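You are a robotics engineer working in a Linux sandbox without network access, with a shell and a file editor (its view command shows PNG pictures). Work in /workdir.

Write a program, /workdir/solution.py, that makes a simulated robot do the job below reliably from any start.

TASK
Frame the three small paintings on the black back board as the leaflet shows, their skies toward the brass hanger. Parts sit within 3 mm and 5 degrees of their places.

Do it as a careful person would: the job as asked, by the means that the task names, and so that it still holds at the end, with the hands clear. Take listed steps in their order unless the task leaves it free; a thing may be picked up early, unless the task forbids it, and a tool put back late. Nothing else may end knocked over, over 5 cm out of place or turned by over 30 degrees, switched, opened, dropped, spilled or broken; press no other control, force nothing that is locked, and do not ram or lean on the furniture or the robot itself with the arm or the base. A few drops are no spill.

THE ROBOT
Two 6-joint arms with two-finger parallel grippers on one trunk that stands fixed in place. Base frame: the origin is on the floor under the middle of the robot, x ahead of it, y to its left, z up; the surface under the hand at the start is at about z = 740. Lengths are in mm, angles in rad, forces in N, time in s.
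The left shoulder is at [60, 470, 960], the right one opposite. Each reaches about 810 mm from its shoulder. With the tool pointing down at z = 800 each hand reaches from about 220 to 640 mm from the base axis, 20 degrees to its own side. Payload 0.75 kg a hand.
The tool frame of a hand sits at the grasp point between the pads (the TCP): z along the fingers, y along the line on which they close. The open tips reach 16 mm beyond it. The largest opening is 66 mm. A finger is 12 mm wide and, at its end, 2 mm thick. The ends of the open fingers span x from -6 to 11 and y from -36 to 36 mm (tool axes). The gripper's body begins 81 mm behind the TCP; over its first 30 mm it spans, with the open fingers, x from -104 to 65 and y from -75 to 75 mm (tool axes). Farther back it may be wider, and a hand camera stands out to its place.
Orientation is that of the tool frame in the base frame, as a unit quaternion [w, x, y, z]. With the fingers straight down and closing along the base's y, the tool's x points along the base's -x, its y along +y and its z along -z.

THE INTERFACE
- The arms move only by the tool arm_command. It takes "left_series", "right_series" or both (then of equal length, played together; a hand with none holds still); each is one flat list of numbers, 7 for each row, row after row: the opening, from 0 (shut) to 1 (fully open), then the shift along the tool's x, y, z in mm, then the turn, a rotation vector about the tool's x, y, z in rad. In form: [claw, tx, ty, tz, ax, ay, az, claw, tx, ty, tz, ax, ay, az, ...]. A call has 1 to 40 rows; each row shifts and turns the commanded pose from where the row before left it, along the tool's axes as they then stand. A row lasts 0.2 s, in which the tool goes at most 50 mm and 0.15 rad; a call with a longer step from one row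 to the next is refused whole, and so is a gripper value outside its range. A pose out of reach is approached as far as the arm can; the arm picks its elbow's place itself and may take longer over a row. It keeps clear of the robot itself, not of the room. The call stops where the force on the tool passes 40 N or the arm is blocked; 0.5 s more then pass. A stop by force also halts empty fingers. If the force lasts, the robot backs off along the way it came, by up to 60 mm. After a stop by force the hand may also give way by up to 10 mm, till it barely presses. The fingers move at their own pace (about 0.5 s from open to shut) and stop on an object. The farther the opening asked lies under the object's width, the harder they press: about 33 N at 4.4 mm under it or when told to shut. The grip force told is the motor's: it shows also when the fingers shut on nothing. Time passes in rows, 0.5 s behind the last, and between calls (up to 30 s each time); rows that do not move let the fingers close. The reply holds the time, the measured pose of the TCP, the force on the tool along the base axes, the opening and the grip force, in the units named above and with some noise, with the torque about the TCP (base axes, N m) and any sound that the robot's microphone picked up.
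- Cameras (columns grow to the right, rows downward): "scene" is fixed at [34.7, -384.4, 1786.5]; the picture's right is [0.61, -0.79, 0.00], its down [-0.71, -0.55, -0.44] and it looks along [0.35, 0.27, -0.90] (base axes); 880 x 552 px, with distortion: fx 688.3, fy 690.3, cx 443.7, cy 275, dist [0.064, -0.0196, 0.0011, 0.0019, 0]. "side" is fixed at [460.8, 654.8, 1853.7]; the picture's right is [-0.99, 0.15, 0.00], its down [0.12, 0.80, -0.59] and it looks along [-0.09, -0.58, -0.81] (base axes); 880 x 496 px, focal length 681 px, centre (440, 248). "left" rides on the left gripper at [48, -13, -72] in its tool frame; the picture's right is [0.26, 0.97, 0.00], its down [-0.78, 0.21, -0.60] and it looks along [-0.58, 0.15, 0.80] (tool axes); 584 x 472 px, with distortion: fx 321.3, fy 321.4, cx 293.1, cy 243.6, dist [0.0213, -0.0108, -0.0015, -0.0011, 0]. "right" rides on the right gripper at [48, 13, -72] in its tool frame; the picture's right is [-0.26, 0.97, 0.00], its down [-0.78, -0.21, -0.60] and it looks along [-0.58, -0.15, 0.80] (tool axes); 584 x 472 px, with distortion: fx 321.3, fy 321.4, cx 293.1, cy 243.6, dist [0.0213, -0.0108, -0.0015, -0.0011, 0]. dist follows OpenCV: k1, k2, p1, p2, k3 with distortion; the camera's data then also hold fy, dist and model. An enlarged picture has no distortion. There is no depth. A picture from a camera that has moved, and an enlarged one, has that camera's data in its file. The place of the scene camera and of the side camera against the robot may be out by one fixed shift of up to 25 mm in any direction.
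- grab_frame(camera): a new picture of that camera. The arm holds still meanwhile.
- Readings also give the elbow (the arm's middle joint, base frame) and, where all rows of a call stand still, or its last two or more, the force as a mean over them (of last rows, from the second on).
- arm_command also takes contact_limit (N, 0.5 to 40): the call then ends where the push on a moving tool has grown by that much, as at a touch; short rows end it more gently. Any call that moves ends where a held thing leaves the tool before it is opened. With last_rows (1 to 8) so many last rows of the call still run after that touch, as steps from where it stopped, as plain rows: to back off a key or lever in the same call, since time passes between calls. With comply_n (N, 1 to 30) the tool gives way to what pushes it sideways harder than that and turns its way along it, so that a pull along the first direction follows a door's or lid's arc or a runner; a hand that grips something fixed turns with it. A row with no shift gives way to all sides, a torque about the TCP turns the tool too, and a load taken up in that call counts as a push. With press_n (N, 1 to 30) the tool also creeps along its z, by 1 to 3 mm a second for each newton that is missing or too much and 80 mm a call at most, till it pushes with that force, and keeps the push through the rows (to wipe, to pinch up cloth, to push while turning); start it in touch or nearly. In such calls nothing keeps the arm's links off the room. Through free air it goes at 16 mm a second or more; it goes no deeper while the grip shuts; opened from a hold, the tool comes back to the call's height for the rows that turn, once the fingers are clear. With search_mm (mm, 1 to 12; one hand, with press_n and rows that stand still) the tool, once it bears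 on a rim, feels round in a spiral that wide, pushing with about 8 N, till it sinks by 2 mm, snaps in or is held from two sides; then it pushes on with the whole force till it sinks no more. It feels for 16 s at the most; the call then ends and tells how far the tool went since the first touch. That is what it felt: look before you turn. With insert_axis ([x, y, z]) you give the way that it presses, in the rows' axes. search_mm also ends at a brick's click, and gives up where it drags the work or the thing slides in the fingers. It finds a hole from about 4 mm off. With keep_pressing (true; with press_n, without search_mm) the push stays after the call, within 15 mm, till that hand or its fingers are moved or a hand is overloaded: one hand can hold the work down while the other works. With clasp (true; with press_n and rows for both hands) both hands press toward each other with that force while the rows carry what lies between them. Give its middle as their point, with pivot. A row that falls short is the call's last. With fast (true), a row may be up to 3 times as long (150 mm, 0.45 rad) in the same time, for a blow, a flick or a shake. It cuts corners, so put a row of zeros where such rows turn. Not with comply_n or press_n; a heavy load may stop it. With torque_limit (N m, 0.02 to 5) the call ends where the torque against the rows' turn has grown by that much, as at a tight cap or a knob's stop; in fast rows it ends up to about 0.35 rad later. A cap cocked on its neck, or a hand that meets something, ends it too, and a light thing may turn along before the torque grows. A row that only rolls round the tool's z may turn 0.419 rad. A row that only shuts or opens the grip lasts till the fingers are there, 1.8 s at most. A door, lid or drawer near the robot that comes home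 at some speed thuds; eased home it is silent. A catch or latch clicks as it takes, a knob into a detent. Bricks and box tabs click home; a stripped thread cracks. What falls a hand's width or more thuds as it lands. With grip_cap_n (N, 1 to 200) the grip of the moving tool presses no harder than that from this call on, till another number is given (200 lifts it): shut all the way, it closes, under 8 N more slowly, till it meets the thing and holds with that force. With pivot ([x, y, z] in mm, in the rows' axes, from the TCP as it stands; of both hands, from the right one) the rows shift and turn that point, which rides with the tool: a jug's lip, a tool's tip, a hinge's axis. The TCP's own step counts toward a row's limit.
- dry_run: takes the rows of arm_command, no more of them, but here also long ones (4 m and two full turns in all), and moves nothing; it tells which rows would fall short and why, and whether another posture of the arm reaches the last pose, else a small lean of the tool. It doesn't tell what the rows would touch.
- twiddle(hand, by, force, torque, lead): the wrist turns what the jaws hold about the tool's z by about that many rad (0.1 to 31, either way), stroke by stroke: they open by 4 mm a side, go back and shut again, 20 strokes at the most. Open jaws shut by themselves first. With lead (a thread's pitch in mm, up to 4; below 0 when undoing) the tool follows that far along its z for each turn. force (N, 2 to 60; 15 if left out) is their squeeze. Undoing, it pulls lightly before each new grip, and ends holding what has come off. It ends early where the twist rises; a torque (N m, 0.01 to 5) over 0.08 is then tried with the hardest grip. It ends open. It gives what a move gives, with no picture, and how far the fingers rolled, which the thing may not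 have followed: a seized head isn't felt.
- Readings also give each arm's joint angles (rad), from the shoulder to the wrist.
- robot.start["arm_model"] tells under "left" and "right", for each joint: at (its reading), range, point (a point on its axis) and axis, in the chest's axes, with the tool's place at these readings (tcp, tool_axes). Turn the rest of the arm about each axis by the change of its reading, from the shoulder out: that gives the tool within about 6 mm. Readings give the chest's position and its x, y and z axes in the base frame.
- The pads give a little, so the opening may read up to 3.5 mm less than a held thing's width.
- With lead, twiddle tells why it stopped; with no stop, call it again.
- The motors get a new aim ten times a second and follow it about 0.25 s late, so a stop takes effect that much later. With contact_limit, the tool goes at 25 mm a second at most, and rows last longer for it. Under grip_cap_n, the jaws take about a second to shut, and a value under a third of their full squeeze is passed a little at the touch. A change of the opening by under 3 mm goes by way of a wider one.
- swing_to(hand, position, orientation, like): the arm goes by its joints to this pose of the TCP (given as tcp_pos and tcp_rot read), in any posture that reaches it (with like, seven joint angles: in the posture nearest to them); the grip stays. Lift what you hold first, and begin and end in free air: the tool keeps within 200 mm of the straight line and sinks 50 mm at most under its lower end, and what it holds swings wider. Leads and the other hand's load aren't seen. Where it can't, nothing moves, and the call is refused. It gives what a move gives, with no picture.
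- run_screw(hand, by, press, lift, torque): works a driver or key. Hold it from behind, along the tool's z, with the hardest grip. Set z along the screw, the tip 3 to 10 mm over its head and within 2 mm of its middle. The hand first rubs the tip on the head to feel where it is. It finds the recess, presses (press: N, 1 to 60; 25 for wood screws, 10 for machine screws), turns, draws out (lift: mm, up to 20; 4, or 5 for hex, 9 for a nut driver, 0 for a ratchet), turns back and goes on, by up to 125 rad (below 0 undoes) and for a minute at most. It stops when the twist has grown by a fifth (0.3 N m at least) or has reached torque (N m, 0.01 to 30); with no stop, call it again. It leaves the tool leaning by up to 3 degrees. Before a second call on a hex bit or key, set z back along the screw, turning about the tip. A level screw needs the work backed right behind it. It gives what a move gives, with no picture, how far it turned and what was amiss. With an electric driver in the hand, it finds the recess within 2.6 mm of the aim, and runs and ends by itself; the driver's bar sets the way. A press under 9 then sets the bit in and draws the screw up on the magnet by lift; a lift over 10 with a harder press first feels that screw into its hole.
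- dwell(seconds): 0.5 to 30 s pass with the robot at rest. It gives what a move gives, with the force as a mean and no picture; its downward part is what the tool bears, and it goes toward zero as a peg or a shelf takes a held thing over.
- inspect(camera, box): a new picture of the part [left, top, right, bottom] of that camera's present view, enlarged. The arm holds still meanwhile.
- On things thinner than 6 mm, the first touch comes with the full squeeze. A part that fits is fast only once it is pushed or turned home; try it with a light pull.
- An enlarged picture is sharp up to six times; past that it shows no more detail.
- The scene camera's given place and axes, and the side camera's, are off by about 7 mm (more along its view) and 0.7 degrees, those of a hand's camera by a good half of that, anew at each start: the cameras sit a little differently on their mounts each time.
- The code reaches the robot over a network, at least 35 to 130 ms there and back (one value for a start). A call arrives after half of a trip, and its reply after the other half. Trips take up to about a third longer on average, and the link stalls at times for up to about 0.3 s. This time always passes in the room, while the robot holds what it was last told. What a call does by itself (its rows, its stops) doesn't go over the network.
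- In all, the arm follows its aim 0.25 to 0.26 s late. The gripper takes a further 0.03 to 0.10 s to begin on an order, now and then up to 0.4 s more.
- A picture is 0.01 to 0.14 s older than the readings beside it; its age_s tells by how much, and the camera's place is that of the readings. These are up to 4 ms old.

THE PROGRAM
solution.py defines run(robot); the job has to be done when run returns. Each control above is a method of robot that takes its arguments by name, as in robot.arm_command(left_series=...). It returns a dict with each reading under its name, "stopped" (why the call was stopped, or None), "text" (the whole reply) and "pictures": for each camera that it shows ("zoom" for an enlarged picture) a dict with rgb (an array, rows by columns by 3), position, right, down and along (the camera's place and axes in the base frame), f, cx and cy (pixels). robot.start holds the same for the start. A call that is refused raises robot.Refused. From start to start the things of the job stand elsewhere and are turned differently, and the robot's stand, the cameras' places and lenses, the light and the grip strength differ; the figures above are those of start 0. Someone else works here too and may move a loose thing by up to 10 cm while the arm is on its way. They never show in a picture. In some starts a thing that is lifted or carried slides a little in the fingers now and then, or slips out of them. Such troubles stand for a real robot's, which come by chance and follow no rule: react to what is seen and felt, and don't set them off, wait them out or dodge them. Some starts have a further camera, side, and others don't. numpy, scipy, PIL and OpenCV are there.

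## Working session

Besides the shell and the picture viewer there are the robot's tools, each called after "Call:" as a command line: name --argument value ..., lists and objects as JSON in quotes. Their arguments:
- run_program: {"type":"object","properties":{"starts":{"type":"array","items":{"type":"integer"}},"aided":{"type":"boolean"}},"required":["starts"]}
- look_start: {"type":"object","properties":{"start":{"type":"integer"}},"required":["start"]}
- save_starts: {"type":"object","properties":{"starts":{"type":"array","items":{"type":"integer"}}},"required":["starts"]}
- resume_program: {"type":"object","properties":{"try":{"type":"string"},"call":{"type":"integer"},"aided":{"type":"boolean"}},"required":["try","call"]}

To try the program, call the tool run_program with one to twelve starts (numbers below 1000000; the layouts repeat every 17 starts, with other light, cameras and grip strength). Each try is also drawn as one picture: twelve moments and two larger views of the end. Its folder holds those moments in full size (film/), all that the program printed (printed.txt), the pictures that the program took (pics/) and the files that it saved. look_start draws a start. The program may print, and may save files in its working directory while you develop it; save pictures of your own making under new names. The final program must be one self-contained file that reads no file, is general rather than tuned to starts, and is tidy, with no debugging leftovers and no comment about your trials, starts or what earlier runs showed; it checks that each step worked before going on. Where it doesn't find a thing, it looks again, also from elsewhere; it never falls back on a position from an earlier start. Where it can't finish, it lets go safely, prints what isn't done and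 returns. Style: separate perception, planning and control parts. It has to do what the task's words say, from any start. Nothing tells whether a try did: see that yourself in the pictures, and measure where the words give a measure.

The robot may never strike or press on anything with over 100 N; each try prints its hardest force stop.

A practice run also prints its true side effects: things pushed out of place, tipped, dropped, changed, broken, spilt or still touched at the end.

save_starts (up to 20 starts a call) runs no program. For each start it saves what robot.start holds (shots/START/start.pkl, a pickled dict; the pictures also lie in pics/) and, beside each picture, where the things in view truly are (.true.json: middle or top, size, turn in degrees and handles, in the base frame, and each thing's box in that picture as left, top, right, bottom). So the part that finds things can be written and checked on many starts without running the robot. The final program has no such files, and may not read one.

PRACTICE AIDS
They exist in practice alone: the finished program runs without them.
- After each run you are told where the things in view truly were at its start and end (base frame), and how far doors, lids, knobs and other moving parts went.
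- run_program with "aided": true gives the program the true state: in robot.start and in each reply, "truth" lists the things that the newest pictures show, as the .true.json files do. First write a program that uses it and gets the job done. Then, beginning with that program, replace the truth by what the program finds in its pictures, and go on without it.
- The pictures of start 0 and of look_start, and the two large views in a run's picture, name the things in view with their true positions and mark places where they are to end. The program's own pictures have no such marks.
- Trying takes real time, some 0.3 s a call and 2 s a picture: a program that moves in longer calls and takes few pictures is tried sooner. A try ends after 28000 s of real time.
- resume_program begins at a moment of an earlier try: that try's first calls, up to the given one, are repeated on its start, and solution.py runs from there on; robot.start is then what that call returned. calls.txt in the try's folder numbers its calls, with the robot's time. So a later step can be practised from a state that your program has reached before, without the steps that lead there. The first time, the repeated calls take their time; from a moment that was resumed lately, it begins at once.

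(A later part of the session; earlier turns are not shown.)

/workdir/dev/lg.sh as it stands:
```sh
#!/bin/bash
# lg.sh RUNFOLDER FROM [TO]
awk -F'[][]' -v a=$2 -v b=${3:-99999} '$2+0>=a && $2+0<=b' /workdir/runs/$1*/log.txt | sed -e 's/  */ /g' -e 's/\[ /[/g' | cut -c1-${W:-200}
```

```bash
cd /workdir && wc -l src/*.py && W=200 dev/lg.sh 031_start75 380 1101 | head -300
```

```text
   100 src/00_head.py
    50 src/10_shapes.py
   108 src/15_things.py
    66 src/20_kin.py
   274 src/30_edges.py
   128 src/35_search.py
    54 src/37_table.py
   169 src/40_world.py
   216 src/45_eyes.py
   412 src/50_plan.py
   132 src/60_control.py
   369 src/70_job.py
  2078 total
[389] creep False 19 z 751.0 -0.1,-0.6,15.6/-10 -0.3,0.4,14.8/-11 0.6,0.4,12.1/-8 0.7,0.2,10.6/-7 0.5,0.3,10.5/-7 -1.0,0.5,10.3/-7 -1.2,0.5,10.3/-7 -1.8,0.7,10.2/-7 -2.0,0.8,10.2/-10 -2.1,0.7,10.1/-10
[394] creep False 5 z 751.0 -1.8,0.1,10.1/-6 -2.0,0.2,10.1/-6 -2.1,0.2,10.0/-7 -2.0,0.1,10.1/-7 -1.9,0.0,10.0/-7 -0.1,-0.7,10.2/-4
[401] creep False 7 z 751.0 3.9,-0.7,10.2/-4 4.2,-0.7,10.1/-2 4.3,-0.7,10.2/-2 4.1,-0.6,10.1/-2 3.5,-0.4,10.1/-2 2.6,-0.0,9.9/-2 1.0,0.5,9.6/-2 0.8,0.4,9.7/-4
[411] creep False 10 z 751.0 -1.2,-1.1,9.7/-4 -1.4,-1.1,9.7/-4 -1.5,-0.9,9.7/-4 -1.5,-1.0,9.7/-4 -1.6,-0.9,9.7/-3 -1.6,-1.0,9.7/-3 -1.4,-1.1,9.7/-4 -0.9,-1.0,9.7/-2 0.1,-1.2,9.7/0 0.9,-0.8,9.9/2 1.0,-
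[421] creep False 10 z 751.0 1.0,2.2,9.8/2 0.9,2.4,9.8/2 0.8,2.3,9.8/2 0.9,2.3,9.8/2 0.8,2.4,9.8/2 0.8,2.4,9.8/2 0.7,2.4,9.8/2 0.6,2.4,9.8/2 0.5,2.4,9.8/2 0.5,2.4,9.8/2 0.5,2.3,9.8/0
[421] down 1 [0.47 0.76 9.79 0.13 0.24 0.02]
[423] fit right back sup 0.98 wk 0.95 n 123 lk 0.87 v 0.15 d [0.33 0.22 1.31 0.87 -0.34 -0.07]
[423] surprise 7 sd [0.6 0.6 0.19 0.06 0.06 0.13] err [3.8 -0.2 -0. 0. -0. -0.7]
[423] fit right long * sup 0.99 wk 0.99 n 87 lk 0.84 v 0.57 d [-0.62 0.14 0.26 0.04 0.87 0.06]
[423] surprise 27 sd [1.75 0.1 0.29 0.33 0.31 0.1 ] err [8. 0.9 -0.6 -0.2 0.6 -0.6]
[423] push 10.9 [-0.53 -0.26 9.51 -0.21 0.59 0.08]
[424] mv r n2 to [360. 2. 812.] miss [1.1 -0.3 -6.5] dq [0 -46 -16 -1 61 4] e [-1.7 20.5 -17.5 -0.9 7.9 1.4]
[424] PRINT Setback: the long moulding does not go into its place.
[425] mv r n2 to [361. 2. 816.] miss [0.4 -1.4 -4.7] dq [2 -18 -4 -6 19 5] e [-1. 10.9 -4.9 -2.6 3.7 -0.3]
[426] mv r n14 to [290. -277. 816.] miss [1.5 0.4 1.2] dq [-320 -725 1297 22 -547 -637] e [-8.4 -4.1 0.5 14.6 -4.1 -13.2]
[427] fit right long * sup 0.89 wk 0.89 n 156 lk 0.77 v 0.59 d [-5.09 -1. 0.24 -3.51 0.03 -0.26]
[427] surprise 23 sd [1.72 0.14 0.36 0.24 0.28 0.11] err [2.2 -4.6 2.3 -3.3 0.8 -0.5]
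[428] mv r n2 to [289. -282. 796.] miss [-0.9 -0.4 -3.1] dq [18 36 55 -66 -131 56] e [-1. 9.4 2.1 5.4 -7.9 -7.5]
[429] mv r n2 to [289. -282. 775.] miss [-1.4 -1.9 -2.7] dq [1 58 5 -2 -67 3] e [-1.3 6.6 5. -1.7 -6.1 2. ]
[436] creep True 7 z 739.0 2.0,-1.5,12.3/-2 2.1,-3.1,9.1/1 2.7,-3.8,6.2/1 1.2,-1.8,4.1/1 -0.2,-0.1,3.0/2 -0.8,1.0,1.1/2 -0.8,1.1,1.0/2 -0.8,1.3,0.8/1
[439] mv r n12 to [291. -281. 791.] miss [1.8 0.8 2. ] dq [0 -98 -6 -4 104 5] e [-0.6 -3.2 -6.1 -2.9 6.6 1.3]
[440] mv r n3 to [293. -280. 855.] miss [1.6 1.8 1.3] dq [0 -174 -49 -4 224 6] e [3.8 -1.2 -4.2 -5.1 -2.7 8.9]
[441] mv r n13 to [248. -333. 987.] miss [1.1 -1.6 0.2] dq [-52 -439 -44 -9 505 848] e [-3.9 -6.2 4.4 -5.2 -6.7 -2.7]
[444] fit scene back sup 1.00 wk 0.99 n 364 lk 0.93 v 1.00 d [0.84 0.65 1.22 -0.28 -0.2 0.15]
[444] surprise 7 sd [0.5 0.53 0.19 0.06 0.06 0.1 ] err [4.3 0.1 -0.1 0. -0. -0.7]
[444] fit scene fores sup 0.99 wk 0.98 n 69 lk 0.82 v 1.00 d [0.05 0.17 -0.72 0.04 -0.04 0.02]
[444] SEAT scene forest painting True shift 0.1
[444] fit scene lake sup 1.00 wk 1.00 n 43 lk 0.89 v 1.00 d [-0.03 0.05 -0.77 -0.19 -0.08 0.07]
[444] SEAT scene lake painting True shift 0.1
[444] fit scene field sup 0.99 wk 0.99 n 42 lk 0.92 v 1.00 d [0.34 -0.24 -0.19 0.09 0.03 0.09]
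[444] SEAT scene field painting True shift 0.4
[445] fit scene long sup 1.00 wk 1.00 n 191 lk 0.84 v 1.00 d [-1.13 -1.37 1.8 -0.19 0.09 0.26]
[445] surprise 2 sd [0.55 0.65 0.15 0.05 0.05 0.12] err [2.2 -4.2 0. -0. 0. -0.7]
[446] fit scene long sup 0.99 wk 0.99 n 288 lk 0.84 v 1.00 d [-0.54 0.35 2.12 -0.19 0.67 -0.11]
[446] surprise 2 sd [0.74 0.65 0.15 0.05 0.05 0.1 ] err [-5.9 -7.2 0. -0. 0. -0.6]
[447] fit scene short sup 1.00 wk 1.00 n 175 lk 0.82 v 1.00 d [-0.33 0.06 -1.62 -0.16 -0.04 -0.01]
[447] surprise 1 sd [0.62 0.55 0.35 0.17 0.24 0.1 ] err [3.8 5.8 0.1 -1.9 0.1 -0.6]
[448] fit scene short sup 0.99 wk 0.99 n 206 lk 0.79 v 1.00 d [0.23 0.31 1.73 0.34 -0.75 0.08]
[448] surprise 4 sd [0.67 0.5 0.15 0.05 0.05 0.1 ] err [-6.1 -3. 0. 0. -0. -1.3]
[448] MOVE long moulding right lean 0 off 3 cost 3.0 place
[449] mv r n24 to [579. -381. 880.] miss [-2.4 2.4 -8.8] dq [1210 1102 -862 10 -289 346] e [5.3 19.7 -5.4 0.1 8.8 -1.9]
[450] fit right long sup 1.00 wk 1.00 n 95 lk 0.80 v 0.72 d [0.5 -0.33 1.2 -0.03 -0.06 0.01]
[450] surprise 2 sd [0.64 0.55 0.15 0.05 0.05 0.09] err [-5.7 -7.5 0.1 -0. 0. -0.6]
[451] mv r n4 to [579. -381. 800.] miss [-2.6 -1.6 -3. ] dq [-6 87 89 1 -198 3] e [-1.9 0.8 9.4 -0.8 -2. -6.4]
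[452] fit right long sup 0.95 wk 0.95 n 122 lk 0.81 v 0.71 d [0.16 0.02 0.31 -0.03 0.09 -0.05]
[452] surprise 0 sd [0.6 0.52 0.14 0.05 0.05 0.09] err [-5.7 -7.4 0.1 -0. 0. -0.6]
[453] mv r n2 to [579. -381. 784.] miss [0.9 1.5 1.6] dq [2 26 -3 0 -30 7] e [2.6 -2.5 -1.1 -0.4 -1.6 -2.8]
[464] creep True 11 z 761.0 0.9,1.5,24.6/-6 1.5,1.7,22.8/-6 1.8,1.8,21.6/-6 1.3,1.3,20.6/-5 0.6,-0.4,18.5/0 0.7,-0.3,16.7/0 0.1,-0.4,14.5/0 -1.0,-0.3,10.8/-0 -1.0,-0.6,8.7/-0 -1.6,-0.4,5.7/-0 -0.7,-0.
[466] fit right long * sup 0.89 wk 0.89 n 151 lk 0.77 v 0.57 d [0.43 0.04 -0.16 0.12 -0.16 -0.11]
[466] surprise 0 sd [0.56 0.15 0.3 0.23 0.16 0.1 ] err [-5.4 -7.5 -0. 0.1 -0.2 -0.6]
[467] mv r n3 to [580. -381. 817.] miss [1.3 0.1 -1.7] dq [0 -92 -25 0 119 0] e [-0.8 10.8 -14.5 1.5 8.6 0.8]
[468] mv r n25 to [392. -19. 817.] miss [2.8 -0.4 -0.2] dq [766 118 -234 3 111 2474] e [-0.5 8.3 -15.4 -11.2 9.2 3.9]
[469] mv r n2 to [392. -19. 842.] miss [1.6 -1.7 -3.2] dq [1 -39 -14 10 51 -3] e [-0. 0.5 10.1 -11.7 -12. 0.3]
[470] fit right back sup 0.99 wk 0.99 n 205 lk 0.83 v 0.32 d [1.07 0.14 -0.68 -0.18 -0.09 0.01]
[470] surprise 3 sd [0.41 0.45 0.19 0.06 0.06 0.09] err [4.5 0.3 -0.1 0. -0. -0.6]
[470] fit right long * sup 0.87 wk 0.83 n 137 lk 0.81 v 0.57 d [0.17 -0.08 -2.6 -0.41 -0.16 -0.21]
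[470] surprise 43 sd [2.24 0.16 0.42 0.26 0.4 0.12] err [4.5 1. 1.7 0.3 -0.2 -0.7]
[471] mv r n3 to [358. -8. 811.] miss [-3.6 -2.1 -6.3] dq [65 -5 109 5 -107 63] e [6. 1.5 19.5 -7.4 -11.9 9.3]
[472] mv r n2 to [358. -8. 802.] miss [3.4 -1.8 3.5] dq [-6 12 -14 7 -7 -9] e [-5.5 -4.8 -3.2 -4.1 6.8 -4.7]
[473] fit right back sup 0.97 wk 0.86 n 165 lk 0.89 v 0.20 d [0.91 0.19 -0.24 -0.21 0.02 -0.09]
[473] surprise 3 sd [0.41 0.45 0.19 0.06 0.06 0.08] err [4.5 0.4 -0.1 0. -0. -0.6]
[473] fit right long * sup 0.85 wk 0.57 n 123 lk 0.83 v 0.59 d [0.81 -0.02 0.21 -0.09 0.3 -0.02]
[473] fit right long * sup 0.97 wk 0.75 n 139 lk 0.83 v 0.59 d [1.35 -0.09 0.01 -0.18 0.32 -0. ]
[473] surprise 1 sd [1.65 0.13 0.31 0.25 0.29 0.08] err [5.1 0.9 0.4 0.3 -0. -0.5]
[482] creep True 9 z 767.0 1.8,3.8,13.5/2 -0.1,4.3,12.9/2 -1.5,4.6,12.5/2 -2.1,4.0,11.3/2 -1.2,3.2,9.1/2 0.0,0.8,5.3/2 0.4,0.1,5.4/1 0.6,0.0,5.0/1 0.4,0.1,2.9/1 1.3,-0.2,-1.3/0
[483] fit right back sup 0.99 wk 0.98 n 120 lk 0.87 v 0.17 d [0.16 -0.24 0.12 -0.32 0.32 -0.06]
[483] surprise 3 sd [0.41 0.45 0.19 0.06 0.05 0.08] err [4.5 0.4 -0.1 0. -0. -0.6]
[483] fit right long * sup 0.86 wk 0.84 n 127 lk 0.85 v 0.59 d [0.33 -0.01 0.18 -0.1 0.19 -0.03]
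[483] surprise 1 sd [1.35 0.12 0.26 0.25 0.23 0.07] err [5.6 1. 1.5 0.1 -0.2 -0.5]
[500] creep True 17 z 751.0 2.4,-0.2,14.6/1 0.6,-0.0,13.8/1 -2.2,-0.7,12.5/1 -1.3,-0.8,10.3/1 -1.3,-0.8,10.3/1 -1.4,-0.7,10.2/1 -1.4,-0.7,10.1/1 -1.6,-0.6,10.1/-1 -1.6,-0.6,10.1/-1 -1.5,-0.6,10.1/-0 -
[500] down 1 [3.88 0.39 0.93 0.17 -0.06 0.53]
[502] fit right back sup 0.98 wk 0.98 n 118 lk 0.84 v 0.16 d [2.2 -0.27 -0.15 -0.43 0.35 0.41]
[502] surprise 46 sd [0.62 0.62 0.23 0.08 0.07 0.18] err [5.6 -0.1 -0.1 0. 0. -1.1]
[502] fit right long * sup 0.85 wk 0.85 n 129 lk 0.86 v 0.59 d [-0.07 -0.03 0.21 -0.16 0.34 -0.02]
[502] surprise 3 sd [1.16 0.12 0.23 0.24 0.2 0.06] err [5.9 0.9 0. 0.3 -0. -1. ]
[502] push 0.3 [1.58 0.4 0.15 0.27 -0.03 0.12]
[505] mv r n12 to [360. -12. 808.] miss [1.5 0.5 2. ] dq [0 -47 -15 0 63 -1] e [-0.6 2.9 -12.6 -3.3 10.7 1.2]
[506] mv r n3 to [357. -12. 861.] miss [2.4 -4. -0.1] dq [-1 -78 -28 24 104 6] e [-5. -10.2 19.3 -7.7 -11.2 -5. ]
[507] fit right back sup 1.00 wk 1.00 n 288 lk 0.93 v 0.45 d [0.44 0.31 -0.26 -0.29 -0.06 0.13]
[507] surprise 3 sd [0.58 0.59 0.23 0.07 0.07 0.14] err [5.7 0.1 -0.1 -0. -0. -1. ]
[507] fit right long sup 1.00 wk 1.00 n 99 lk 0.95 v 0.69 d [-0.12 0.12 1.48 -0.55 0.21 0.04]
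[507] SEAT right long moulding True shift 0.3
[507] MOVE long moulding right lean -10 off -21 cost 3.6 place
[508] mv r n11 to [290. -263. 881.] miss [3.8 -2.5 4.5] dq [-179 -669 1043 -129 -244 -377] e [-10.1 -16.3 2.7 -7.6 -3.7 -15.5]
[509] fit right long sup 1.00 wk 1.00 n 78 lk 0.81 v 0.70 d [-0.02 0.66 1.11 -0.18 -0.04 -0.04]
[509] surprise 2 sd [0.48 0.46 0.15 0.05 0.05 0.1 ] err [2.7 -3.9 0. -0. 0. -0.6]
[510] mv r n4 to [290. -263. 801.] miss [-1.8 -0.4 0.8] dq [12 210 65 -20 -255 66] e [1.4 -5. 4.2 4.5 2.2 -3.7]
[511] fit right long sup 0.92 wk 0.92 n 108 lk 0.88 v 0.75 d [-0.23 -0.13 0.91 -0.13 0.3 -0.02]
[511] surprise 2 sd [0.47 0.46 0.15 0.05 0.05 0.1 ] err [2.7 -4. 0.1 -0. 0. -0.6]
[512] mv r n2 to [290. -263. 785.] miss [-1. 0.9 -1.3] dq [0 50 -1 -10 -51 15] e [3. 4.9 -1.5 2.8 -0.7 1.7]
[521] creep True 9 z 762.0 -1.0,0.9,21.7/0 -0.6,1.0,19.1/0 -0.2,0.8,16.1/0 -0.7,0.0,12.6/-0 -0.2,0.1,10.3/-3 0.5,-0.0,9.4/-0 0.8,0.2,7.2/-1 0.8,0.4,5.0/-1 0.8,0.2,2.5/-1 -0.0,-0.3,-0.7/-2
[523] fit right long * sup 0.73 wk 0.74 n 124 lk 0.76 v 0.63 d [-0.07 0.7 0.75 1.97 0.48 -0.18]
[523] surprise 6 sd [0.59 0.17 0.27 0.27 0.14 0.1 ] err [3.5 -3.3 0.7 1.8 0.4 -0.8]
[524] mv r n3 to [291. -264. 815.] miss [1.2 1.5 1. ] dq [-12 -139 -39 54 199 -75] e [-2.9 0.8 -7. 7.8 3.7 -3.7]
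[526] mv r n42 to [459. -58. 815.] miss [2.4 -0.7 -3.4] dq [-13 551 -1003 200 127 -3012] e [-3.9 17.7 -23.3 -0.6 16.9 0.1]
[527] mv r n2 to [459. -58. 841.] miss [0.6 -0.4 -5.1] dq [4 -54 0 -2 42 5] e [1.6 13. -8. -9.3 2.7 6.9]
[528] fit right back sup 0.99 wk 0.99 n 249 lk 0.92 v 0.31 d [-0.78 0.11 0.02 -0.28 0.06 0.14]
[528] surprise 3 sd [0.5 0.54 0.22 0.07 0.07 0.12] err [5.7 0.2 -0.1 -0. 0. -1. ]
[528] fit right long * sup 0.87 wk 0.87 n 146 lk 0.77 v 0.64 d [0.1 -0.81 -0.61 -1.97 -0.2 0.08]
[528] surprise 35 sd [0.58 0.11 0.2 0.17 0.11 0.07] err [-6.6 -0.5 2.1 -1.6 0.6 -1. ]
[529] mv r n3 to [493. -67. 806.] miss [2.9 -3.1 3.6] dq [-66 129 -145 42 29 -79] e [-7.9 -9.3 6.3 2.5 -1.7 -3.1]
[530] mv r n2 to [493. -67. 797.] miss [-0.4 3.7 -0.1] dq [8 22 -1 -2 -17 1] e [6. 4.4 -7.9 -2.6 -3.5 -3.1]
[531] fit right back sup 0.98 wk 0.95 n 159 lk 0.89 v 0.19 d [-0.83 -0.45 -0.75 0.25 0.46 -0.05]
[531] surprise 5 sd [0.47 0.52 0.22 0.07 0.07 0.11] err [5.6 0. -0.2 -0. 0. -1. ]
[531] fit right long * sup 0.87 wk 0.87 n 130 lk 0.79 v 0.64 d [-0. -0.15 -0.17 -0.36 -0.05 0.03]
[531] surprise 1 sd [0.57 0.1 0.17 0.16 0.09 0.06] err [-6.4 -0.1 0.9 -0.3 -0.1 -0.3]
[540] creep True 9 z 767.0 3.6,2.0,10.1/11 3.8,0.6,9.8/12 4.5,0.2,10.0/14 3.3,-0.3,9.0/9 1.6,0.8,6.5/7 0.9,1.1,4.8/7 0.6,0.3,4.5/5 -0.2,-1.7,4.5/2 -0.3,-1.6,3.1/2 -1.7,-0.8,-0.4/2
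[541] fit right back sup 0.95 wk 0.94 n 132 lk 0.84 v 0.17 d [-0.43 -0.22 0.4 0.01 0.59 0.23]
[541] surprise 9 sd [0.46 0.51 0.22 0.07 0.07 0.11] err [5.5 0. -0.1 -0. 0.1 -1. ]
[541] fit right long * sup 0.93 wk 0.93 n 148 lk 0.79 v 0.64 d [0.05 -0.19 -0.2 -0.4 -0.05 0.01]
[541] surprise 2 sd [0.56 0.08 0.15 0.13 0.08 0.05] err [-6.5 -0.8 1. -0.5 0.3 -0.8]
[554] creep True 13 z 751.0 -1.5,-0.0,15.2/2 -2.0,-0.9,15.0/1 -1.2,-0.2,13.7/1 -0.6,0.2,12.8/1 0.4,-0.2,10.3/1 0.7,-0.7,9.8/1 0.6,-1.0,9.7/1 0.2,-1.8,9.2/0 0.2,-1.8,8.9/-2 0.1,-1.7,8.9/-2 -0.3,-0.5,6.
[554] down 1 [-0.41 -0.58 0.5 -0.93 -0.04 -0.12]
[556] fit right back sup 0.91 wk 0.90 n 119 lk 0.75 v 0.16 d [0.18 -0.18 1.25 -0.2 0.84 0.23]
[556] surprise 17 sd [0.46 0.51 0.22 0.07 0.07 0.1 ] err [5.5 -0. -0.1 -0. 0.1 -0.9]
[556] fit right long * sup 0.85 wk 0.85 n 137 lk 0.79 v 0.64 d [0.11 0.01 0.18 -0.02 0.03 -0.05]
[556] surprise 1 sd [0.55 0.07 0.14 0.12 0.08 0.05] err [-6.1 0.1 -0.4 -0.7 0.3 -1.1]
[556] push 0.9 [0.12 0.2 -0.27 -0.77 0.45 -0.14]
[559] mv r n12 to [495. -63. 806.] miss [2.4 1.5 -0.5] dq [0 -45 -15 -5 62 8] e [-0.5 12.9 -23.5 -1.5 9.5 -0.5]
[560] mv r n3 to [493. -67. 862.] miss [-0.6 3.3 -5.4] dq [-8 -82 -35 8 136 8] e [2.8 14.1 -8.3 6.5 -5.5 4.4]
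[561] fit right back sup 0.99 wk 0.98 n 357 lk 0.88 v 0.48 d [-1.79 0.64 -0.41 -0.03 -0.12 0.25]
[561] surprise 16 sd [0.44 0.5 0.22 0.06 0.06 0.1 ] err [6.4 -0.6 -0.1 -0. 0.1 -0.9]
[561] fit right long sup 0.98 wk 0.98 n 91 lk 0.88 v 0.73 d [-0.3 0.09 1.18 -0.61 0.44 0.09]
[561] SEAT right long moulding True shift 0.4
[561] MOVE short moulding right lean 0 off 3 cost 3.0 place
[562] mv r n27 to [536. -219. 880.] miss [-1.9 3. 0.3] dq [-244 -155 201 -84 83 -2047] e [4.2 -9.6 16.9 6.6 -17.3 2. ]
[563] fit right short sup 1.00 wk 1.00 n 68 lk 0.83 v 0.78 d [-0.32 0.25 0.75 -0.15 0.01 -0.15]
[563] surprise 1 sd [0.47 0.45 0.34 0.17 0.23 0.09] err [3.5 6. 0.2 -1.9 0.1 -0.6]
[564] mv r n4 to [536. -219. 800.] miss [0.6 0.9 -0.3] dq [-5 115 64 -3 -173 -7] e [-0.1 2.8 -4.4 3.2 0.2 -6.4]
[565] fit right short sup 0.00 wk 0.01 n 0 lk 0.03 v 0.80 d [-0.02 -1.1 0.25 0.08 0.03 0.15]
[565] fit right short sup 0.58 wk 0.16 n 74 lk 0.43 v 0.81 d [-0.37 -9.67 0.04 1.15 0. -2.19]
[565] PRINT Setback: the short moulding is not where it was seen.
[567] mv r n3 to [536. -218. 855.] miss [-1. -0.9 0.2] dq [0 -78 -50 -2 128 4] e [-0.8 -2.3 3.7 0.5 2.7 5.3]
[569] mv r n37 to [400. -265. 987.] miss [-3.5 1.5 3. ] dq [66 -597 516 -32 94 2632] e [3.7 -14.1 8.8 8.3 -2.5 1.6]
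[572] fit scene back sup 1.00 wk 0.99 n 482 lk 0.92 v 1.00 d [-0.96 0.56 0.15 -0.04 -0.25 0.21]
[572] surprise 17 sd [0.38 0.44 0.22 0.06 0.06 0.08] err [5.8 -0.2 -0.1 -0. 0.1 -0.8]
[572] fit scene fores sup 0.99 wk 0.98 n 69 lk 0.82 v 1.00 d [0.18 0.37 -0.71 -0.01 -0.08 0.19]
[572] SEAT scene forest painting True shift 0.4
[572] fit scene lake sup 1.00 wk 1.00 n 44 lk 0.90 v 1.00 d [0.1 0.25 -0.74 -0.25 -0.07 0.12]
[572] SEAT scene lake painting True shift 0.3
[572] fit scene field sup 0.99 wk 0.99 n 42 lk 0.92 v 1.00 d [0.3 0.15 -0.18 -0.02 0.02 0.13]
[572] SEAT scene field painting True shift 0.3
[572] fit scene long sup 1.00 wk 1.00 n 116 lk 0.83 v 1.00 d [0.23 -0.2 0.53 -0.52 0.07 0.1 ]
[572] SEAT scene long moulding True shift 0.4
[572] fit scene long sup 1.00 wk 1.00 n 109 lk 0.87 v 1.00 d [0.19 -0.13 0.58 -0.91 -0. 0.1 ]
[572] SEAT scene long moulding True shift 0.3
[573] fit scene short sup 0.99 wk 0.99 n 206 lk 0.79 v 1.00 d [0.23 0.27 1.46 0.31 -0.75 0.09]
[573] surprise 4 sd [0.44 0.42 0.15 0.05 0.05 0.08] err [-6.1 -3.5 0. 0.1 -0. -1.2]
[574] fit scene short sup 0.99 wk 0.99 n 121 lk 0.87 v 1.00 d [2.21 -0.69 1.2 -0.47 -1.31 2.25]
[574] fit scene short sup 0.45 wk 0.03 n 81 lk 0.17 v 1.00 d [0.05 0.79 -1.07 -0.18 0.05 2.37]
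[574] surprise 6 sd [0.49 0.5 0.15 0.05 0.05 0.12] err [3.3 7.5 -0. -0. -0. -0.7]
[574] MOVE short moulding right lean 0 off 3 cost 3.0 place
[575] mv r n22 to [417. -297. 880.] miss [3.9 0.8 -0.8] dq [1518 691 -164 -4 -565 220] e [-1. 9.4 -11.5 -3.2 -3.1 -1.4]
[576] fit right short sup 1.00 wk 1.00 n 69 lk 0.82 v 0.79 d [0.52 -0.35 1.24 -0.17 -0.03 0.03]
[576] surprise 2 sd [0.43 0.4 0.15 0.05 0.05 0.08] err [-6.1 -3.7 0. 0. -0. -1.2]
[576] fit right short sup 1.00 wk 1.00 n 55 lk 0.86 v 0.99 d [-0.07 -0.13 -0.07 -0.03 -0.03 0.02]
[576] surprise 0 sd [0.48 0.49 0.15 0.05 0.05 0.11] err [3.4 7.6 -0. -0. -0. -0.7]
[577] mv r n4 to [417. -297. 800.] miss [-1. 0.2 1.5] dq [0 150 80 3 -225 1] e [0.2 -6. 3.9 3.9 1. -8.5]
[578] fit right short sup 0.97 wk 0.97 n 114 lk 0.80 v 0.81 d [-0.05 -0. 0.86 -0.25 0.16 -0.01]
[578] surprise 1 sd [0.43 0.39 0.15 0.05 0.05 0.08] err [-6.1 -3.6 0.1 0. -0. -1.2]
[579] mv r n2 to [417. -297. 784.] miss [-0.7 -0. 0.1] dq [-1 43 2 -6 -43 9] e [0.9 0.9 -2. -0.6 6.6 5.4]
[589] creep True 10 z 761.0 -0.7,-0.0,23.1/4 -0.7,-0.1,21.4/4 -0.9,0.1,18.1/4 -0.7,0.0,15.8/4 -2.0,-0.5,12.6/6 0.1,0.6,11.2/-2 1.5,0.8,9.8/-7 1.1,0.2,8.2/2 0.4,0.1,6.6/2 0.4,-0.1,3.5/2 -0.5,-0.4,0.4/2
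[591] fit right short* sup 0.88 wk 0.88 n 141 lk 0.76 v 0.69 d [0.4 -0.15 -0.28 -0.06 0.02 -0.07]
[591] surprise 0 sd [0.5 0.15 0.29 0.23 0.22 0.11] err [-5.7 -3.4 -0.3 -0.1 -0.1 -0.3]
[592] mv r n3 to [416. -297. 816.] miss [-0. -0.2 2.5] dq [-2 -130 -18 4 148 -5] e [-1.8 -6. -0.5 3.7 5.7 -1.9]
[593] STOPPED stopped in row 11 (right hand): the held thing left the tool; the commanded pose is now the measured one t: 816.3
[593] PRINT Setback: the right arm was stopped: stopped in row 11 (right hand): the held thing left the tool; the commanded pose is now the measured one.
[594] mv r n3 to [409. -154. 855.] miss [1.6 -3.3 10.6] dq [0 -81 -39 0 119 -1] e [-7.2 -33. 18.4 -0.8 -8.5 -7.2]
[595] mv r n13 to [367. -209. 987.] miss [-2.8 -4.1 1. ] dq [-27 -340 100 8 240 -915] e [-6. -21.2 25.6 5.6 -12. -12.3]
[599] fit scene back sup 0.98 wk 0.96 n 478 lk 0.91 v 1.00 d [-0.17 0.11 0.02 0.04 -0.28 0.13]
[599] surprise 5 sd [0.35 0.43 0.22 0.06 0.06 0.07] err [5.8 -0.2 -0.1 -0. 0.1 -0.7]
[599] fit scene fores sup 0.99 wk 0.98 n 69 lk 0.82 v 1.00 d [0.18 0.32 -0.77 -0.01 -0.08 0.15]
[599] SEAT scene forest painting True shift 0.3
[599] fit scene lake sup 1.00 wk 1.00 n 44 lk 0.90 v 1.00 d [0.05 0.21 -0.79 -0.24 -0.07 0.1 ]
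[599] SEAT scene lake painting True shift 0.3
[599] fit scene field sup 0.99 wk 0.99 n 42 lk 0.92 v 1.00 d [0.21 0.11 -0.19 -0.01 0.01 0.11]
[599] SEAT scene field painting True shift 0.2
[599] fit scene long sup 0.99 wk 0.99 n 116 lk 0.82 v 1.00 d [0.42 -0.13 0.57 -0.55 0.09 0.09]
[599] SEAT scene long moulding True shift 0.5
[599] fit scene long sup 1.00 wk 1.00 n 109 lk 0.86 v 1.00 d [0.2 -0.17 0.57 -0.9 -0.02 0.06]
[599] SEAT scene long moulding True shift 0.2
[600] fit scene short sup 0.99 wk 0.99 n 121 lk 0.87 v 1.00 d [0.19 -0.15 0. -0.31 -0.71 -0.02]
[600] surprise 2 sd [0.46 0.48 0.15 0.05 0.05 0.09] err [3.4 7.6 -0. -0. -0. -0.7]
[601] fit scene short sup 0.45 wk 0.13 n 65 lk 0.43 v 1.00 d [1.7 3.81 -6.81 0. -0.01 -3.9 ]
[601] fit scene short sup 0.52 wk 0.12 n 79 lk 0.61 v 1.00 d [-1.14 -3.39 -0.67 0.04 0.01 -4.03]
[601] fit scene short@0 sup 0.88 wk 0.56 n 228 lk 0.45 v 1.00 d [-1.89 4.16 26.32 0.67 0.14 -4.02]
[601] fit scene short@0 sup 0.39 wk 0.37 n 83 lk 0.38 v 1.00 d [1.9 -3.66 22.34 -2.97 -0.08 -3.96]
[601] fit scene short@1 sup 0.91 wk 0.49 n 229 lk 0.67 v 1.00 d [-6.09 4.15 50.92 0.66 -0.08 -4.03]
[601] fit scene short@1 sup 0.97 wk 0.97 n 184 lk 0.58 v 1.00 d [1.91 -3.88 3.48 2.17 -0.04 -4.03]
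[601] fit scene short@2 sup 0.61 wk 0.22 n 98 lk 0.48 v 1.00 d [6.14 5.37 -37.24 2.98 -0.04 -4.01]
[601] fit scene short@2 sup 0.65 wk 0.16 n 66 lk 0.60 v 1.00 d [1.15 -3.02 -9.66 -0.33 -0.12 -4.02]
[601] surprise 94 sd [1.06 0.42 3.47 0.22 3.59 0.29] err [-1. -5.9 3.3 2.3 -1.3 -1. ]
[601] MOVE short moulding right lean 0 off -3 cost 3.3 (array([365., -335.]), np.float64(-23.0))
[604] mv r n55 to [406. -176. 889.] miss [0.1 0.3 1.1] dq [1771 827 -408 -5 -504 -2048] e [-0.8 0.1 -4.3 2.7 5.7 0.7]
[605] fit right short@1 sup 0.38 wk 0.36 n 33 lk 0.52 v 0.81 d [1.72 -1.37 6.8 -0.16 -5.89 -0.41]
[605] fit right short@1 sup 0.38 wk 0.37 n 33 lk 0.55 v 0.78 d [6.7 -1.55 10.08 -0.12 -2.43 -0.28]
[605] PRINT Setback: the short moulding is not where it was seen.
[608] mv r n31 to [363. -230. 987.] miss [-0.5 -1.4 1.9] dq [-32 -285 79 -3 251 2073] e [-5.3 -9.5 5.9 6.4 -2.8 2.2]
[611] fit scene back sup 0.98 wk 0.96 n 478 lk 0.91 v 1.00 d [-0.08 0.08 -0.04 0.07 -0.26 0.09]
[611] surprise 3 sd [0.35 0.42 0.22 0.06 0.06 0.07] err [5.8 -0.1 -0.1 -0. 0.1 -0.7]
[611] fit scene fores sup 0.99 wk 0.98 n 69 lk 0.82 v 1.00 d [0.18 0.28 -0.79 0.01 -0.08 0.14]
[611] SEAT scene forest painting True shift 0.3
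[611] fit scene lake sup 1.00 wk 1.00 n 44 lk 0.90 v 1.00 d [0.04 0.17 -0.81 -0.23 -0.07 0.09]
[611] SEAT scene lake painting True shift 0.2
[611] fit scene field sup 0.99 wk 0.99 n 42 lk 0.92 v 1.00 d [0.16 0.07 -0.21 0. 0. 0.09]
[611] SEAT scene field painting True shift 0.2
[611] fit scene long sup 0.99 wk 0.99 n 116 lk 0.82 v 1.00 d [0.37 -0.1 0.54 -0.55 0.08 0.06]
[611] SEAT scene long moulding True shift 0.4
[611] fit scene long sup 1.00 wk 1.00 n 109 lk 0.86 v 1.00 d [0.22 -0.18 0.55 -0.88 -0.03 0.04]
[611] SEAT scene long moulding True shift 0.2
[612] fit scene short sup 0.99 wk 0.99 n 121 lk 0.87 v 1.00 d [0.18 -0.12 0.05 -0.32 -0.68 -0.02]
[612] surprise 2 sd [0.45 0.47 0.15 0.05 0.05 0.08] err [3.4 7.6 -0. -0. -0. -0.7]
[613] fit scene short sup 0.47 wk 0.13 n 66 lk 0.43 v 1.00 d [1.78 3.83 -6.72 0. -0.02 -3.91]
[613] fit scene short sup 0.52 wk 0.12 n 78 lk 0.62 v 1.00 d [-0.49 -3.4 1.29 0.08 -0.01 -4.03]
[613] fit scene short@0 sup 0.88 wk 0.56 n 228 lk 0.45 v 1.00 d [-1.88 4.2 26.28 0.69 0.17 -4.02]
[613] fit scene short@0 sup 0.44 wk 0.43 n 109 lk 0.41 v 1.00 d [2. -2.48 22.55 0.1 -0.06 -4.02]
[613] fit scene short@1 sup 0.91 wk 0.49 n 229 lk 0.66 v 1.00 d [-5.95 4.18 49.9 0.62 -0.13 -4.03]
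[613] fit scene short@1 sup 0.97 wk 0.97 n 184 lk 0.58 v 1.00 d [1.92 -3.91 3.36 2.19 -0.03 -4.04]
[613] fit scene short@2 sup 0.60 wk 0.16 n 97 lk 0.47 v 1.00 d [3.82 5.54 -37.56 2.95 -0.07 -4.01]
[613] fit scene short@2 sup 0.70 wk 0.12 n 109 lk 0.58 v 1.00 d [4.18 -3.27 -20.19 0.61 0. -4.02]
[613] surprise 96 sd [1.06 0.42 3.46 0.22 3.59 0.29] err [-1.1 -6. 3.2 2.3 -1.2 -1. ]
[613] MOVE short moulding right lean 0 off 18 cost 4.0 (array([365., -335.]), np.float64(-23.0))
[614] mv r n26 to [425. -183. 889.] miss [1.4 -0.7 -1.6] dq [1728 855 -458 3 -479 1048] e [-2.8 2.8 1.3 -0.5 -6.7 -4.4]
[615] fit right short@1 sup 0.94 wk 0.94 n 37 lk 0.61 v 0.71 d [-0.79 0.31 -1.39 0. 1.68 0.05]
[615] surprise 1 sd [0.61 0.39 1.99 0.22 1.66 0.17] err [-1.6 -6. 1.9 2.3 0.8 -1.1]
[615] fit right short sup 0.99 wk 0.99 n 57 lk 0.87 v 1.00 d [-0.41 0.04 0.5 -0.25 -0.06 0.05]
[615] surprise 1 sd [0.45 0.47 0.15 0.05 0.05 0.08] err [3.4 7.6 0. -0. -0. -0.7]
[616] mv r n4 to [425. -183. 807.] miss [-0.9 0.2 1.7] dq [-13 144 55 45 -173 -35] e [0.5 -5.3 3. 2.6 1.4 3. ]
[617] fit right short@1 sup 0.92 wk 0.92 n 95 lk 0.68 v 0.74 d [-0.24 -0.39 -0.32 -0.88 -0.08 -0.08]
[617] surprise 5 sd [0.45 0.37 0.76 0.19 0.54 0.11] err [-1.7 -6. 1.1 2. 1. -1.1]
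[618] mv r n2 to [425. -183. 790.] miss [-2.9 -0.4 -2.8] dq [2 39 0 -9 -34 3] e [4.5 5.6 0.5 -4. 6.9 10.5]
[628] creep True 10 z 767.0 -2.9,-0.4,20.2/4 -1.7,1.0,19.5/3 -0.3,0.4,18.0/2 0.3,0.3,16.4/1 1.0,0.1,13.4/1 1.7,0.5,11.2/3 1.7,0.5,9.1/3 -0.1,-0.6,6.6/3 -0.1,-0.8,5.1/3 -0.4,-0.9,1.6/3 -1.1,0.8,-0.3/1
[630] mv r n3 to [424. -181. 821.] miss [1. 1.4 -0.7] dq [15 -98 -38 -42 150 42] e [1.5 10.3 -16.3 -1.4 13.9 1.7]
[631] mv r n8 to [380. -341. 821.] miss [1.2 0.9 2.3] dq [-289 -317 552 2 -244 -231] e [-0.2 -10.4 6.5 3.3 -13.6 -14.3]
[632] mv r n18 to [389. -318. 783.] miss [1.5 2.4 -1.4] dq [273 644 -699 -422 935 426] e [-1.7 9.1 -17.7 8.3 5.9 -2.6]
[640] creep True 8 z 748.0 1.4,2.7,18.6/-1 1.8,2.9,18.2/-2 1.5,2.5,15.8/-4 0.8,1.4,13.1/-2 -0.5,0.3,10.8/-3 -0.9,0.2,8.3/-1 -2.2,-1.2,5.4/2 -1.3,-1.0,2.9/2 0.3,0.1,1.0/10
[642] mv r n14 to [406. -281. 792.] miss [0.2 1.3 1.1] dq [38 32 -198 17 164 -39] e [-0.9 2. -9.6 5.9 8.2 -2.6]
[643] mv r n3 to [406. -280. 855.] miss [0.5 1.6 -0.6] dq [0 -123 14 -14 100 -45] e [2.6 5.6 -8.4 -1.1 3.3 -10.2]
[644] mv r n19 to [353. -324. 987.] miss [-1.8 -0.6 0. ] dq [-230 -932 712 408 -630 -1141] e [-0.5 -8.7 9.6 2.3 -4.9 -3.8]
[647] fit scene back sup 1.00 wk 0.99 n 484 lk 0.92 v 1.00 d [-0.07 0.07 -0.19 0.09 -0.24 0.07]
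[647] surprise 2 sd [0.35 0.42 0.21 0.06 0.06 0.07] err [5.8 -0.1 -0.1 -0. 0. -0.7]
[647] fit scene fores sup 0.99 wk 0.98 n 69 lk 0.82 v 1.00 d [0.19 0.26 -0.81 0.01 -0.08 0.14]
[647] SEAT scene forest painting True shift 0.3
[647] fit scene lake sup 1.00 wk 1.00 n 44 lk 0.90 v 1.00 d [0.03 0.15 -0.82 -0.23 -0.07 0.09]
[647] SEAT scene lake painting True shift 0.2
[647] fit scene field sup 0.99 wk 0.99 n 42 lk 0.92 v 1.00 d [0.14 0.05 -0.21 0.01 -0. 0.08]
[647] SEAT scene field painting True shift 0.2
[647] fit scene long sup 0.99 wk 0.99 n 116 lk 0.83 v 1.00 d [0.34 -0.11 0.57 -0.59 0.09 0.05]
[647] SEAT scene long moulding True shift 0.3
[647] fit scene long sup 1.00 wk 1.00 n 109 lk 0.87 v 1.00 d [0.23 -0.18 0.53 -0.88 -0.03 0.03]
[647] SEAT scene long moulding True shift 0.2
[648] fit scene short sup 0.99 wk 0.99 n 122 lk 0.87 v 1.00 d [0.18 -0.1 0.07 -0.3 -0.66 -0.03]
[648] surprise 2 sd [0.44 0.47 0.15 0.05 0.05 0.07] err [3.4 7.6 0. -0. -0. -0.7]
[649] fit scene short sup 0.87 wk 0.87 n 150 lk 0.46 v 1.00 d [1.03 3.1 -2.77 2.6 0.04 1.78]
[649] fit scene short sup 0.54 wk 0.06 n 104 lk 0.38 v 1.00 d [-1.4 -1.97 5.7 -3.9 0. 1.74]
[649] fit scene short@0 sup 0.39 wk 0.09 n 106 lk 0.57 v 1.00 d [0.66 -1.34 19.05 -2.72 -0.14 1.75]
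[649] fit scene short@0 sup 0.47 wk 0.12 n 145 lk 0.60 v 1.00 d [-0.73 0.97 16.62 -3.09 0.38 1.73]
[649] fit scene short@1 sup 0.31 wk 0.11 n 64 lk 0.52 v 1.00 d [0.14 0.51 0.88 1.72 -0.02 1.81]
[649] fit scene short@1 sup 0.52 wk 0.12 n 99 lk 0.59 v 1.00 d [-0.12 -1.1 0.8 -3.15 0.01 1.78]
[649] fit scene short@2 sup 0.95 wk 0.95 n 185 lk 0.52 v 1.00 d [1.03 2.16 -2.91 -2.2 0.1 1.8 ]
[649] fit scene short@2 sup 0.48 wk 0.02 n 95 lk 0.66 v 1.00 d [1.23 1.74 13.68 1.04 0.01 1.77]
[649] surprise 75 sd [0.75 0.74 3.58 0.25 2.38 0.43] err [-2.5 -6. -2.5 -2.1 -3.7 178.9]
[649] MOVE short moulding right lean 0 off -12 cost 3.7 (array([365., -310.]), np.float64(180.0))
[651] mv r n54 to [385. -319. 882.] miss [-0.9 -0.3 -1.4] dq [1496 560 25 12 -670 -2255] e [-2.5 1. 4.4 6.4 -3.7 -2.8]
[652] fit right short@2 sup 1.00 wk 1.00 n 94 lk 0.83 v 0.89 d [-0.03 0.24 4.41 1.72 -0.39 -0.3 ]
[652] surprise 9 sd [0.47 0.43 1.04 0.23 0.58 0.12] err [-2.8 -5.6 1.5 -1.1 -3. 178.8]
[653] mv r n4 to [385. -319. 806.] miss [-3. -1.5 -0. ] dq [2 179 51 0 -219 -2] e [0.9 -5.5 9.4 -3.3 1.2 -0. ]
[654] fit right short@2 sup 0.94 wk 0.94 n 115 lk 0.80 v 0.88 d [0.66 0.82 -0.9 1.94 -0.57 -0.07]
[654] surprise 18 sd [0.45 0.4 0.64 0.2 0.31 0.1 ] err [-2.9 -5.8 1.1 -0.6 -2. 178.8]
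[655] mv r n2 to [385. -319. 790.] miss [0.8 -0.1 0.9] dq [1 55 -16 -3 -32 8] e [1.4 -2.7 0.2 -7.5 -1.4 14.6]
[666] creep True 11 z 767.0 0.8,-0.1,23.9/7 0.8,0.6,21.3/7 1.7,1.5,19.4/7 1.9,1.6,19.0/5 1.3,1.4,16.8/5 -0.1,0.8,15.9/5 -0.4,0.7,13.7/5 0.2,0.5,12.4/5 -0.6,-0.1,9.6/5 -0.9,-0.2,6.0/5 -1.4,-0.5,3.3/3 -
[668] mv r n3 to [386. -318. 821.] miss [1.3 2.1 1.7] dq [7 -132 -41 -16 194 19] e [5.6 0.4 -8.3 -4.7 6.7 8.6]
[669] mv r n6 to [378. -310. 821.] miss [0.4 0.6 0.7] dq [23 -11 26 9 -16 -387] e [-1.1 -3.2 2.1 5.2 -5.2 -3.4]
[671] mv r n18 to [378. -336. 784.] miss [1.8 2.4 1.1] dq [-553 284 145 1255 237 4667] e [6.7 -0.3 -4.9 5.5 1.7 1.3]
[680] creep True 9 z 749.0 1.8,2.4,21.1/4 2.6,1.1,20.5/2 1.8,0.3,17.5/5 1.8,0.7,14.9/6 0.0,0.6,13.3/9 0.7,-0.4,10.0/3 -1.0,-0.3,7.3/4 -2.1,-0.0,4.2/-4 -1.1,-1.1,1.7/-2 -0.6,0.0,0.2/-2
[682] mv r n14 to [377. -375. 794.] miss [1.1 0. 2.2] dq [-126 -94 3 -160 73 82] e [1.7 -8.7 0.4 -0.7 -1.9 3.4]
[683] mv r n3 to [378. -375. 855.] miss [0.9 -1. 0.3] dq [0 -187 11 -80 81 176] e [-3. 0.2 -1.8 0.2 0.5 1.4]
[685] mv r n52 to [317. -407. 987.] miss [-1.4 0.5 0.4] dq [449 -612 -105 -1053 165 -2252] e [-0.1 -8.3 6.1 4.3 -3.6 -2. ]
[688] fit scene back sup 1.00 wk 0.99 n 484 lk 0.92 v 1.00 d [-0.04 0.06 -0.15 0.1 -0.27 0.06]
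[688] surprise 2 sd [0.33 0.42 0.21 0.06 0.06 0.06] err [5.7 -0.1 -0.1 -0. 0. -0.7]
[688] fit scene fores sup 0.99 wk 0.98 n 69 lk 0.82 v 1.00 d [0.19 0.25 -0.81 -0.01 -0.07 0.13]
[688] SEAT scene forest painting True shift 0.3
[688] fit scene lake sup 1.00 wk 1.00 n 44 lk 0.90 v 1.00 d [0.02 0.15 -0.82 -0.23 -0.07 0.08]
[688] SEAT scene lake painting True shift 0.2
[688] fit scene field sup 0.99 wk 0.99 n 42 lk 0.92 v 1.00 d [0.12 0.05 -0.19 0.01 -0. 0.08]
[688] SEAT scene field painting True shift 0.1
[688] fit scene long sup 0.99 wk 0.99 n 116 lk 0.83 v 1.00 d [0.32 -0.1 0.55 -0.58 0.09 0.05]
[688] SEAT scene long moulding True shift 0.3
[688] fit scene long sup 1.00 wk 1.00 n 109 lk 0.87 v 1.00 d [0.22 -0.19 0.54 -0.88 -0.03 0.01]
[688] SEAT scene long moulding True shift 0.2
[689] fit scene short sup 0.99 wk 0.99 n 121 lk 0.87 v 1.00 d [0.17 -0.08 0.12 -0.25 -0.64 -0.02]
[689] surprise 1 sd [0.43 0.46 0.15 0.05 0.05 0.07] err [3.3 7.5 0. -0. -0.1 -0.7]
[690] fit scene short sup 0.75 wk 0.75 n 161 lk 0.52 v 1.00 d [-1.43 2.13 -2.41 3.48 -0.16 0.85]
[690] fit scene short sup 0.57 wk 0.06 n 112 lk 0.44 v 1.00 d [0.8 -1.29 4.61 -4.59 0.02 0.81]
[690] fit scene short@0 sup 0.45 wk 0.15 n 124 lk 0.46 v 1.00 d [-1.56 -1.62 16.65 -2.16 0.07 0.86]
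[690] fit scene short@0 sup 0.51 wk 0.14 n 159 lk 0.66 v 1.00 d [1.55 1.55 16.34 -3.67 -0.07 0.88]
[690] fit scene short@1 sup 0.50 wk 0.10 n 116 lk 0.62 v 1.00 d [1.96 -12.3 103.55 2.43 0.3 0.9 ]
[690] fit scene short@1 sup 0.76 wk 0.12 n 105 lk 0.63 v 1.00 d [-1.69 -0.49 -0.74 -3.76 0.01 0.86]
[690] fit scene short@2 sup 1.00 wk 1.00 n 92 lk 0.64 v 1.00 d [-1.73 0.6 2.81 -0.45 -0.02 0.84]
[690] fit scene short@2 sup 0.48 wk 0.07 n 98 lk 0.65 v 1.00 d [1.33 2.74 13.85 1.37 -0.05 0.87]
```

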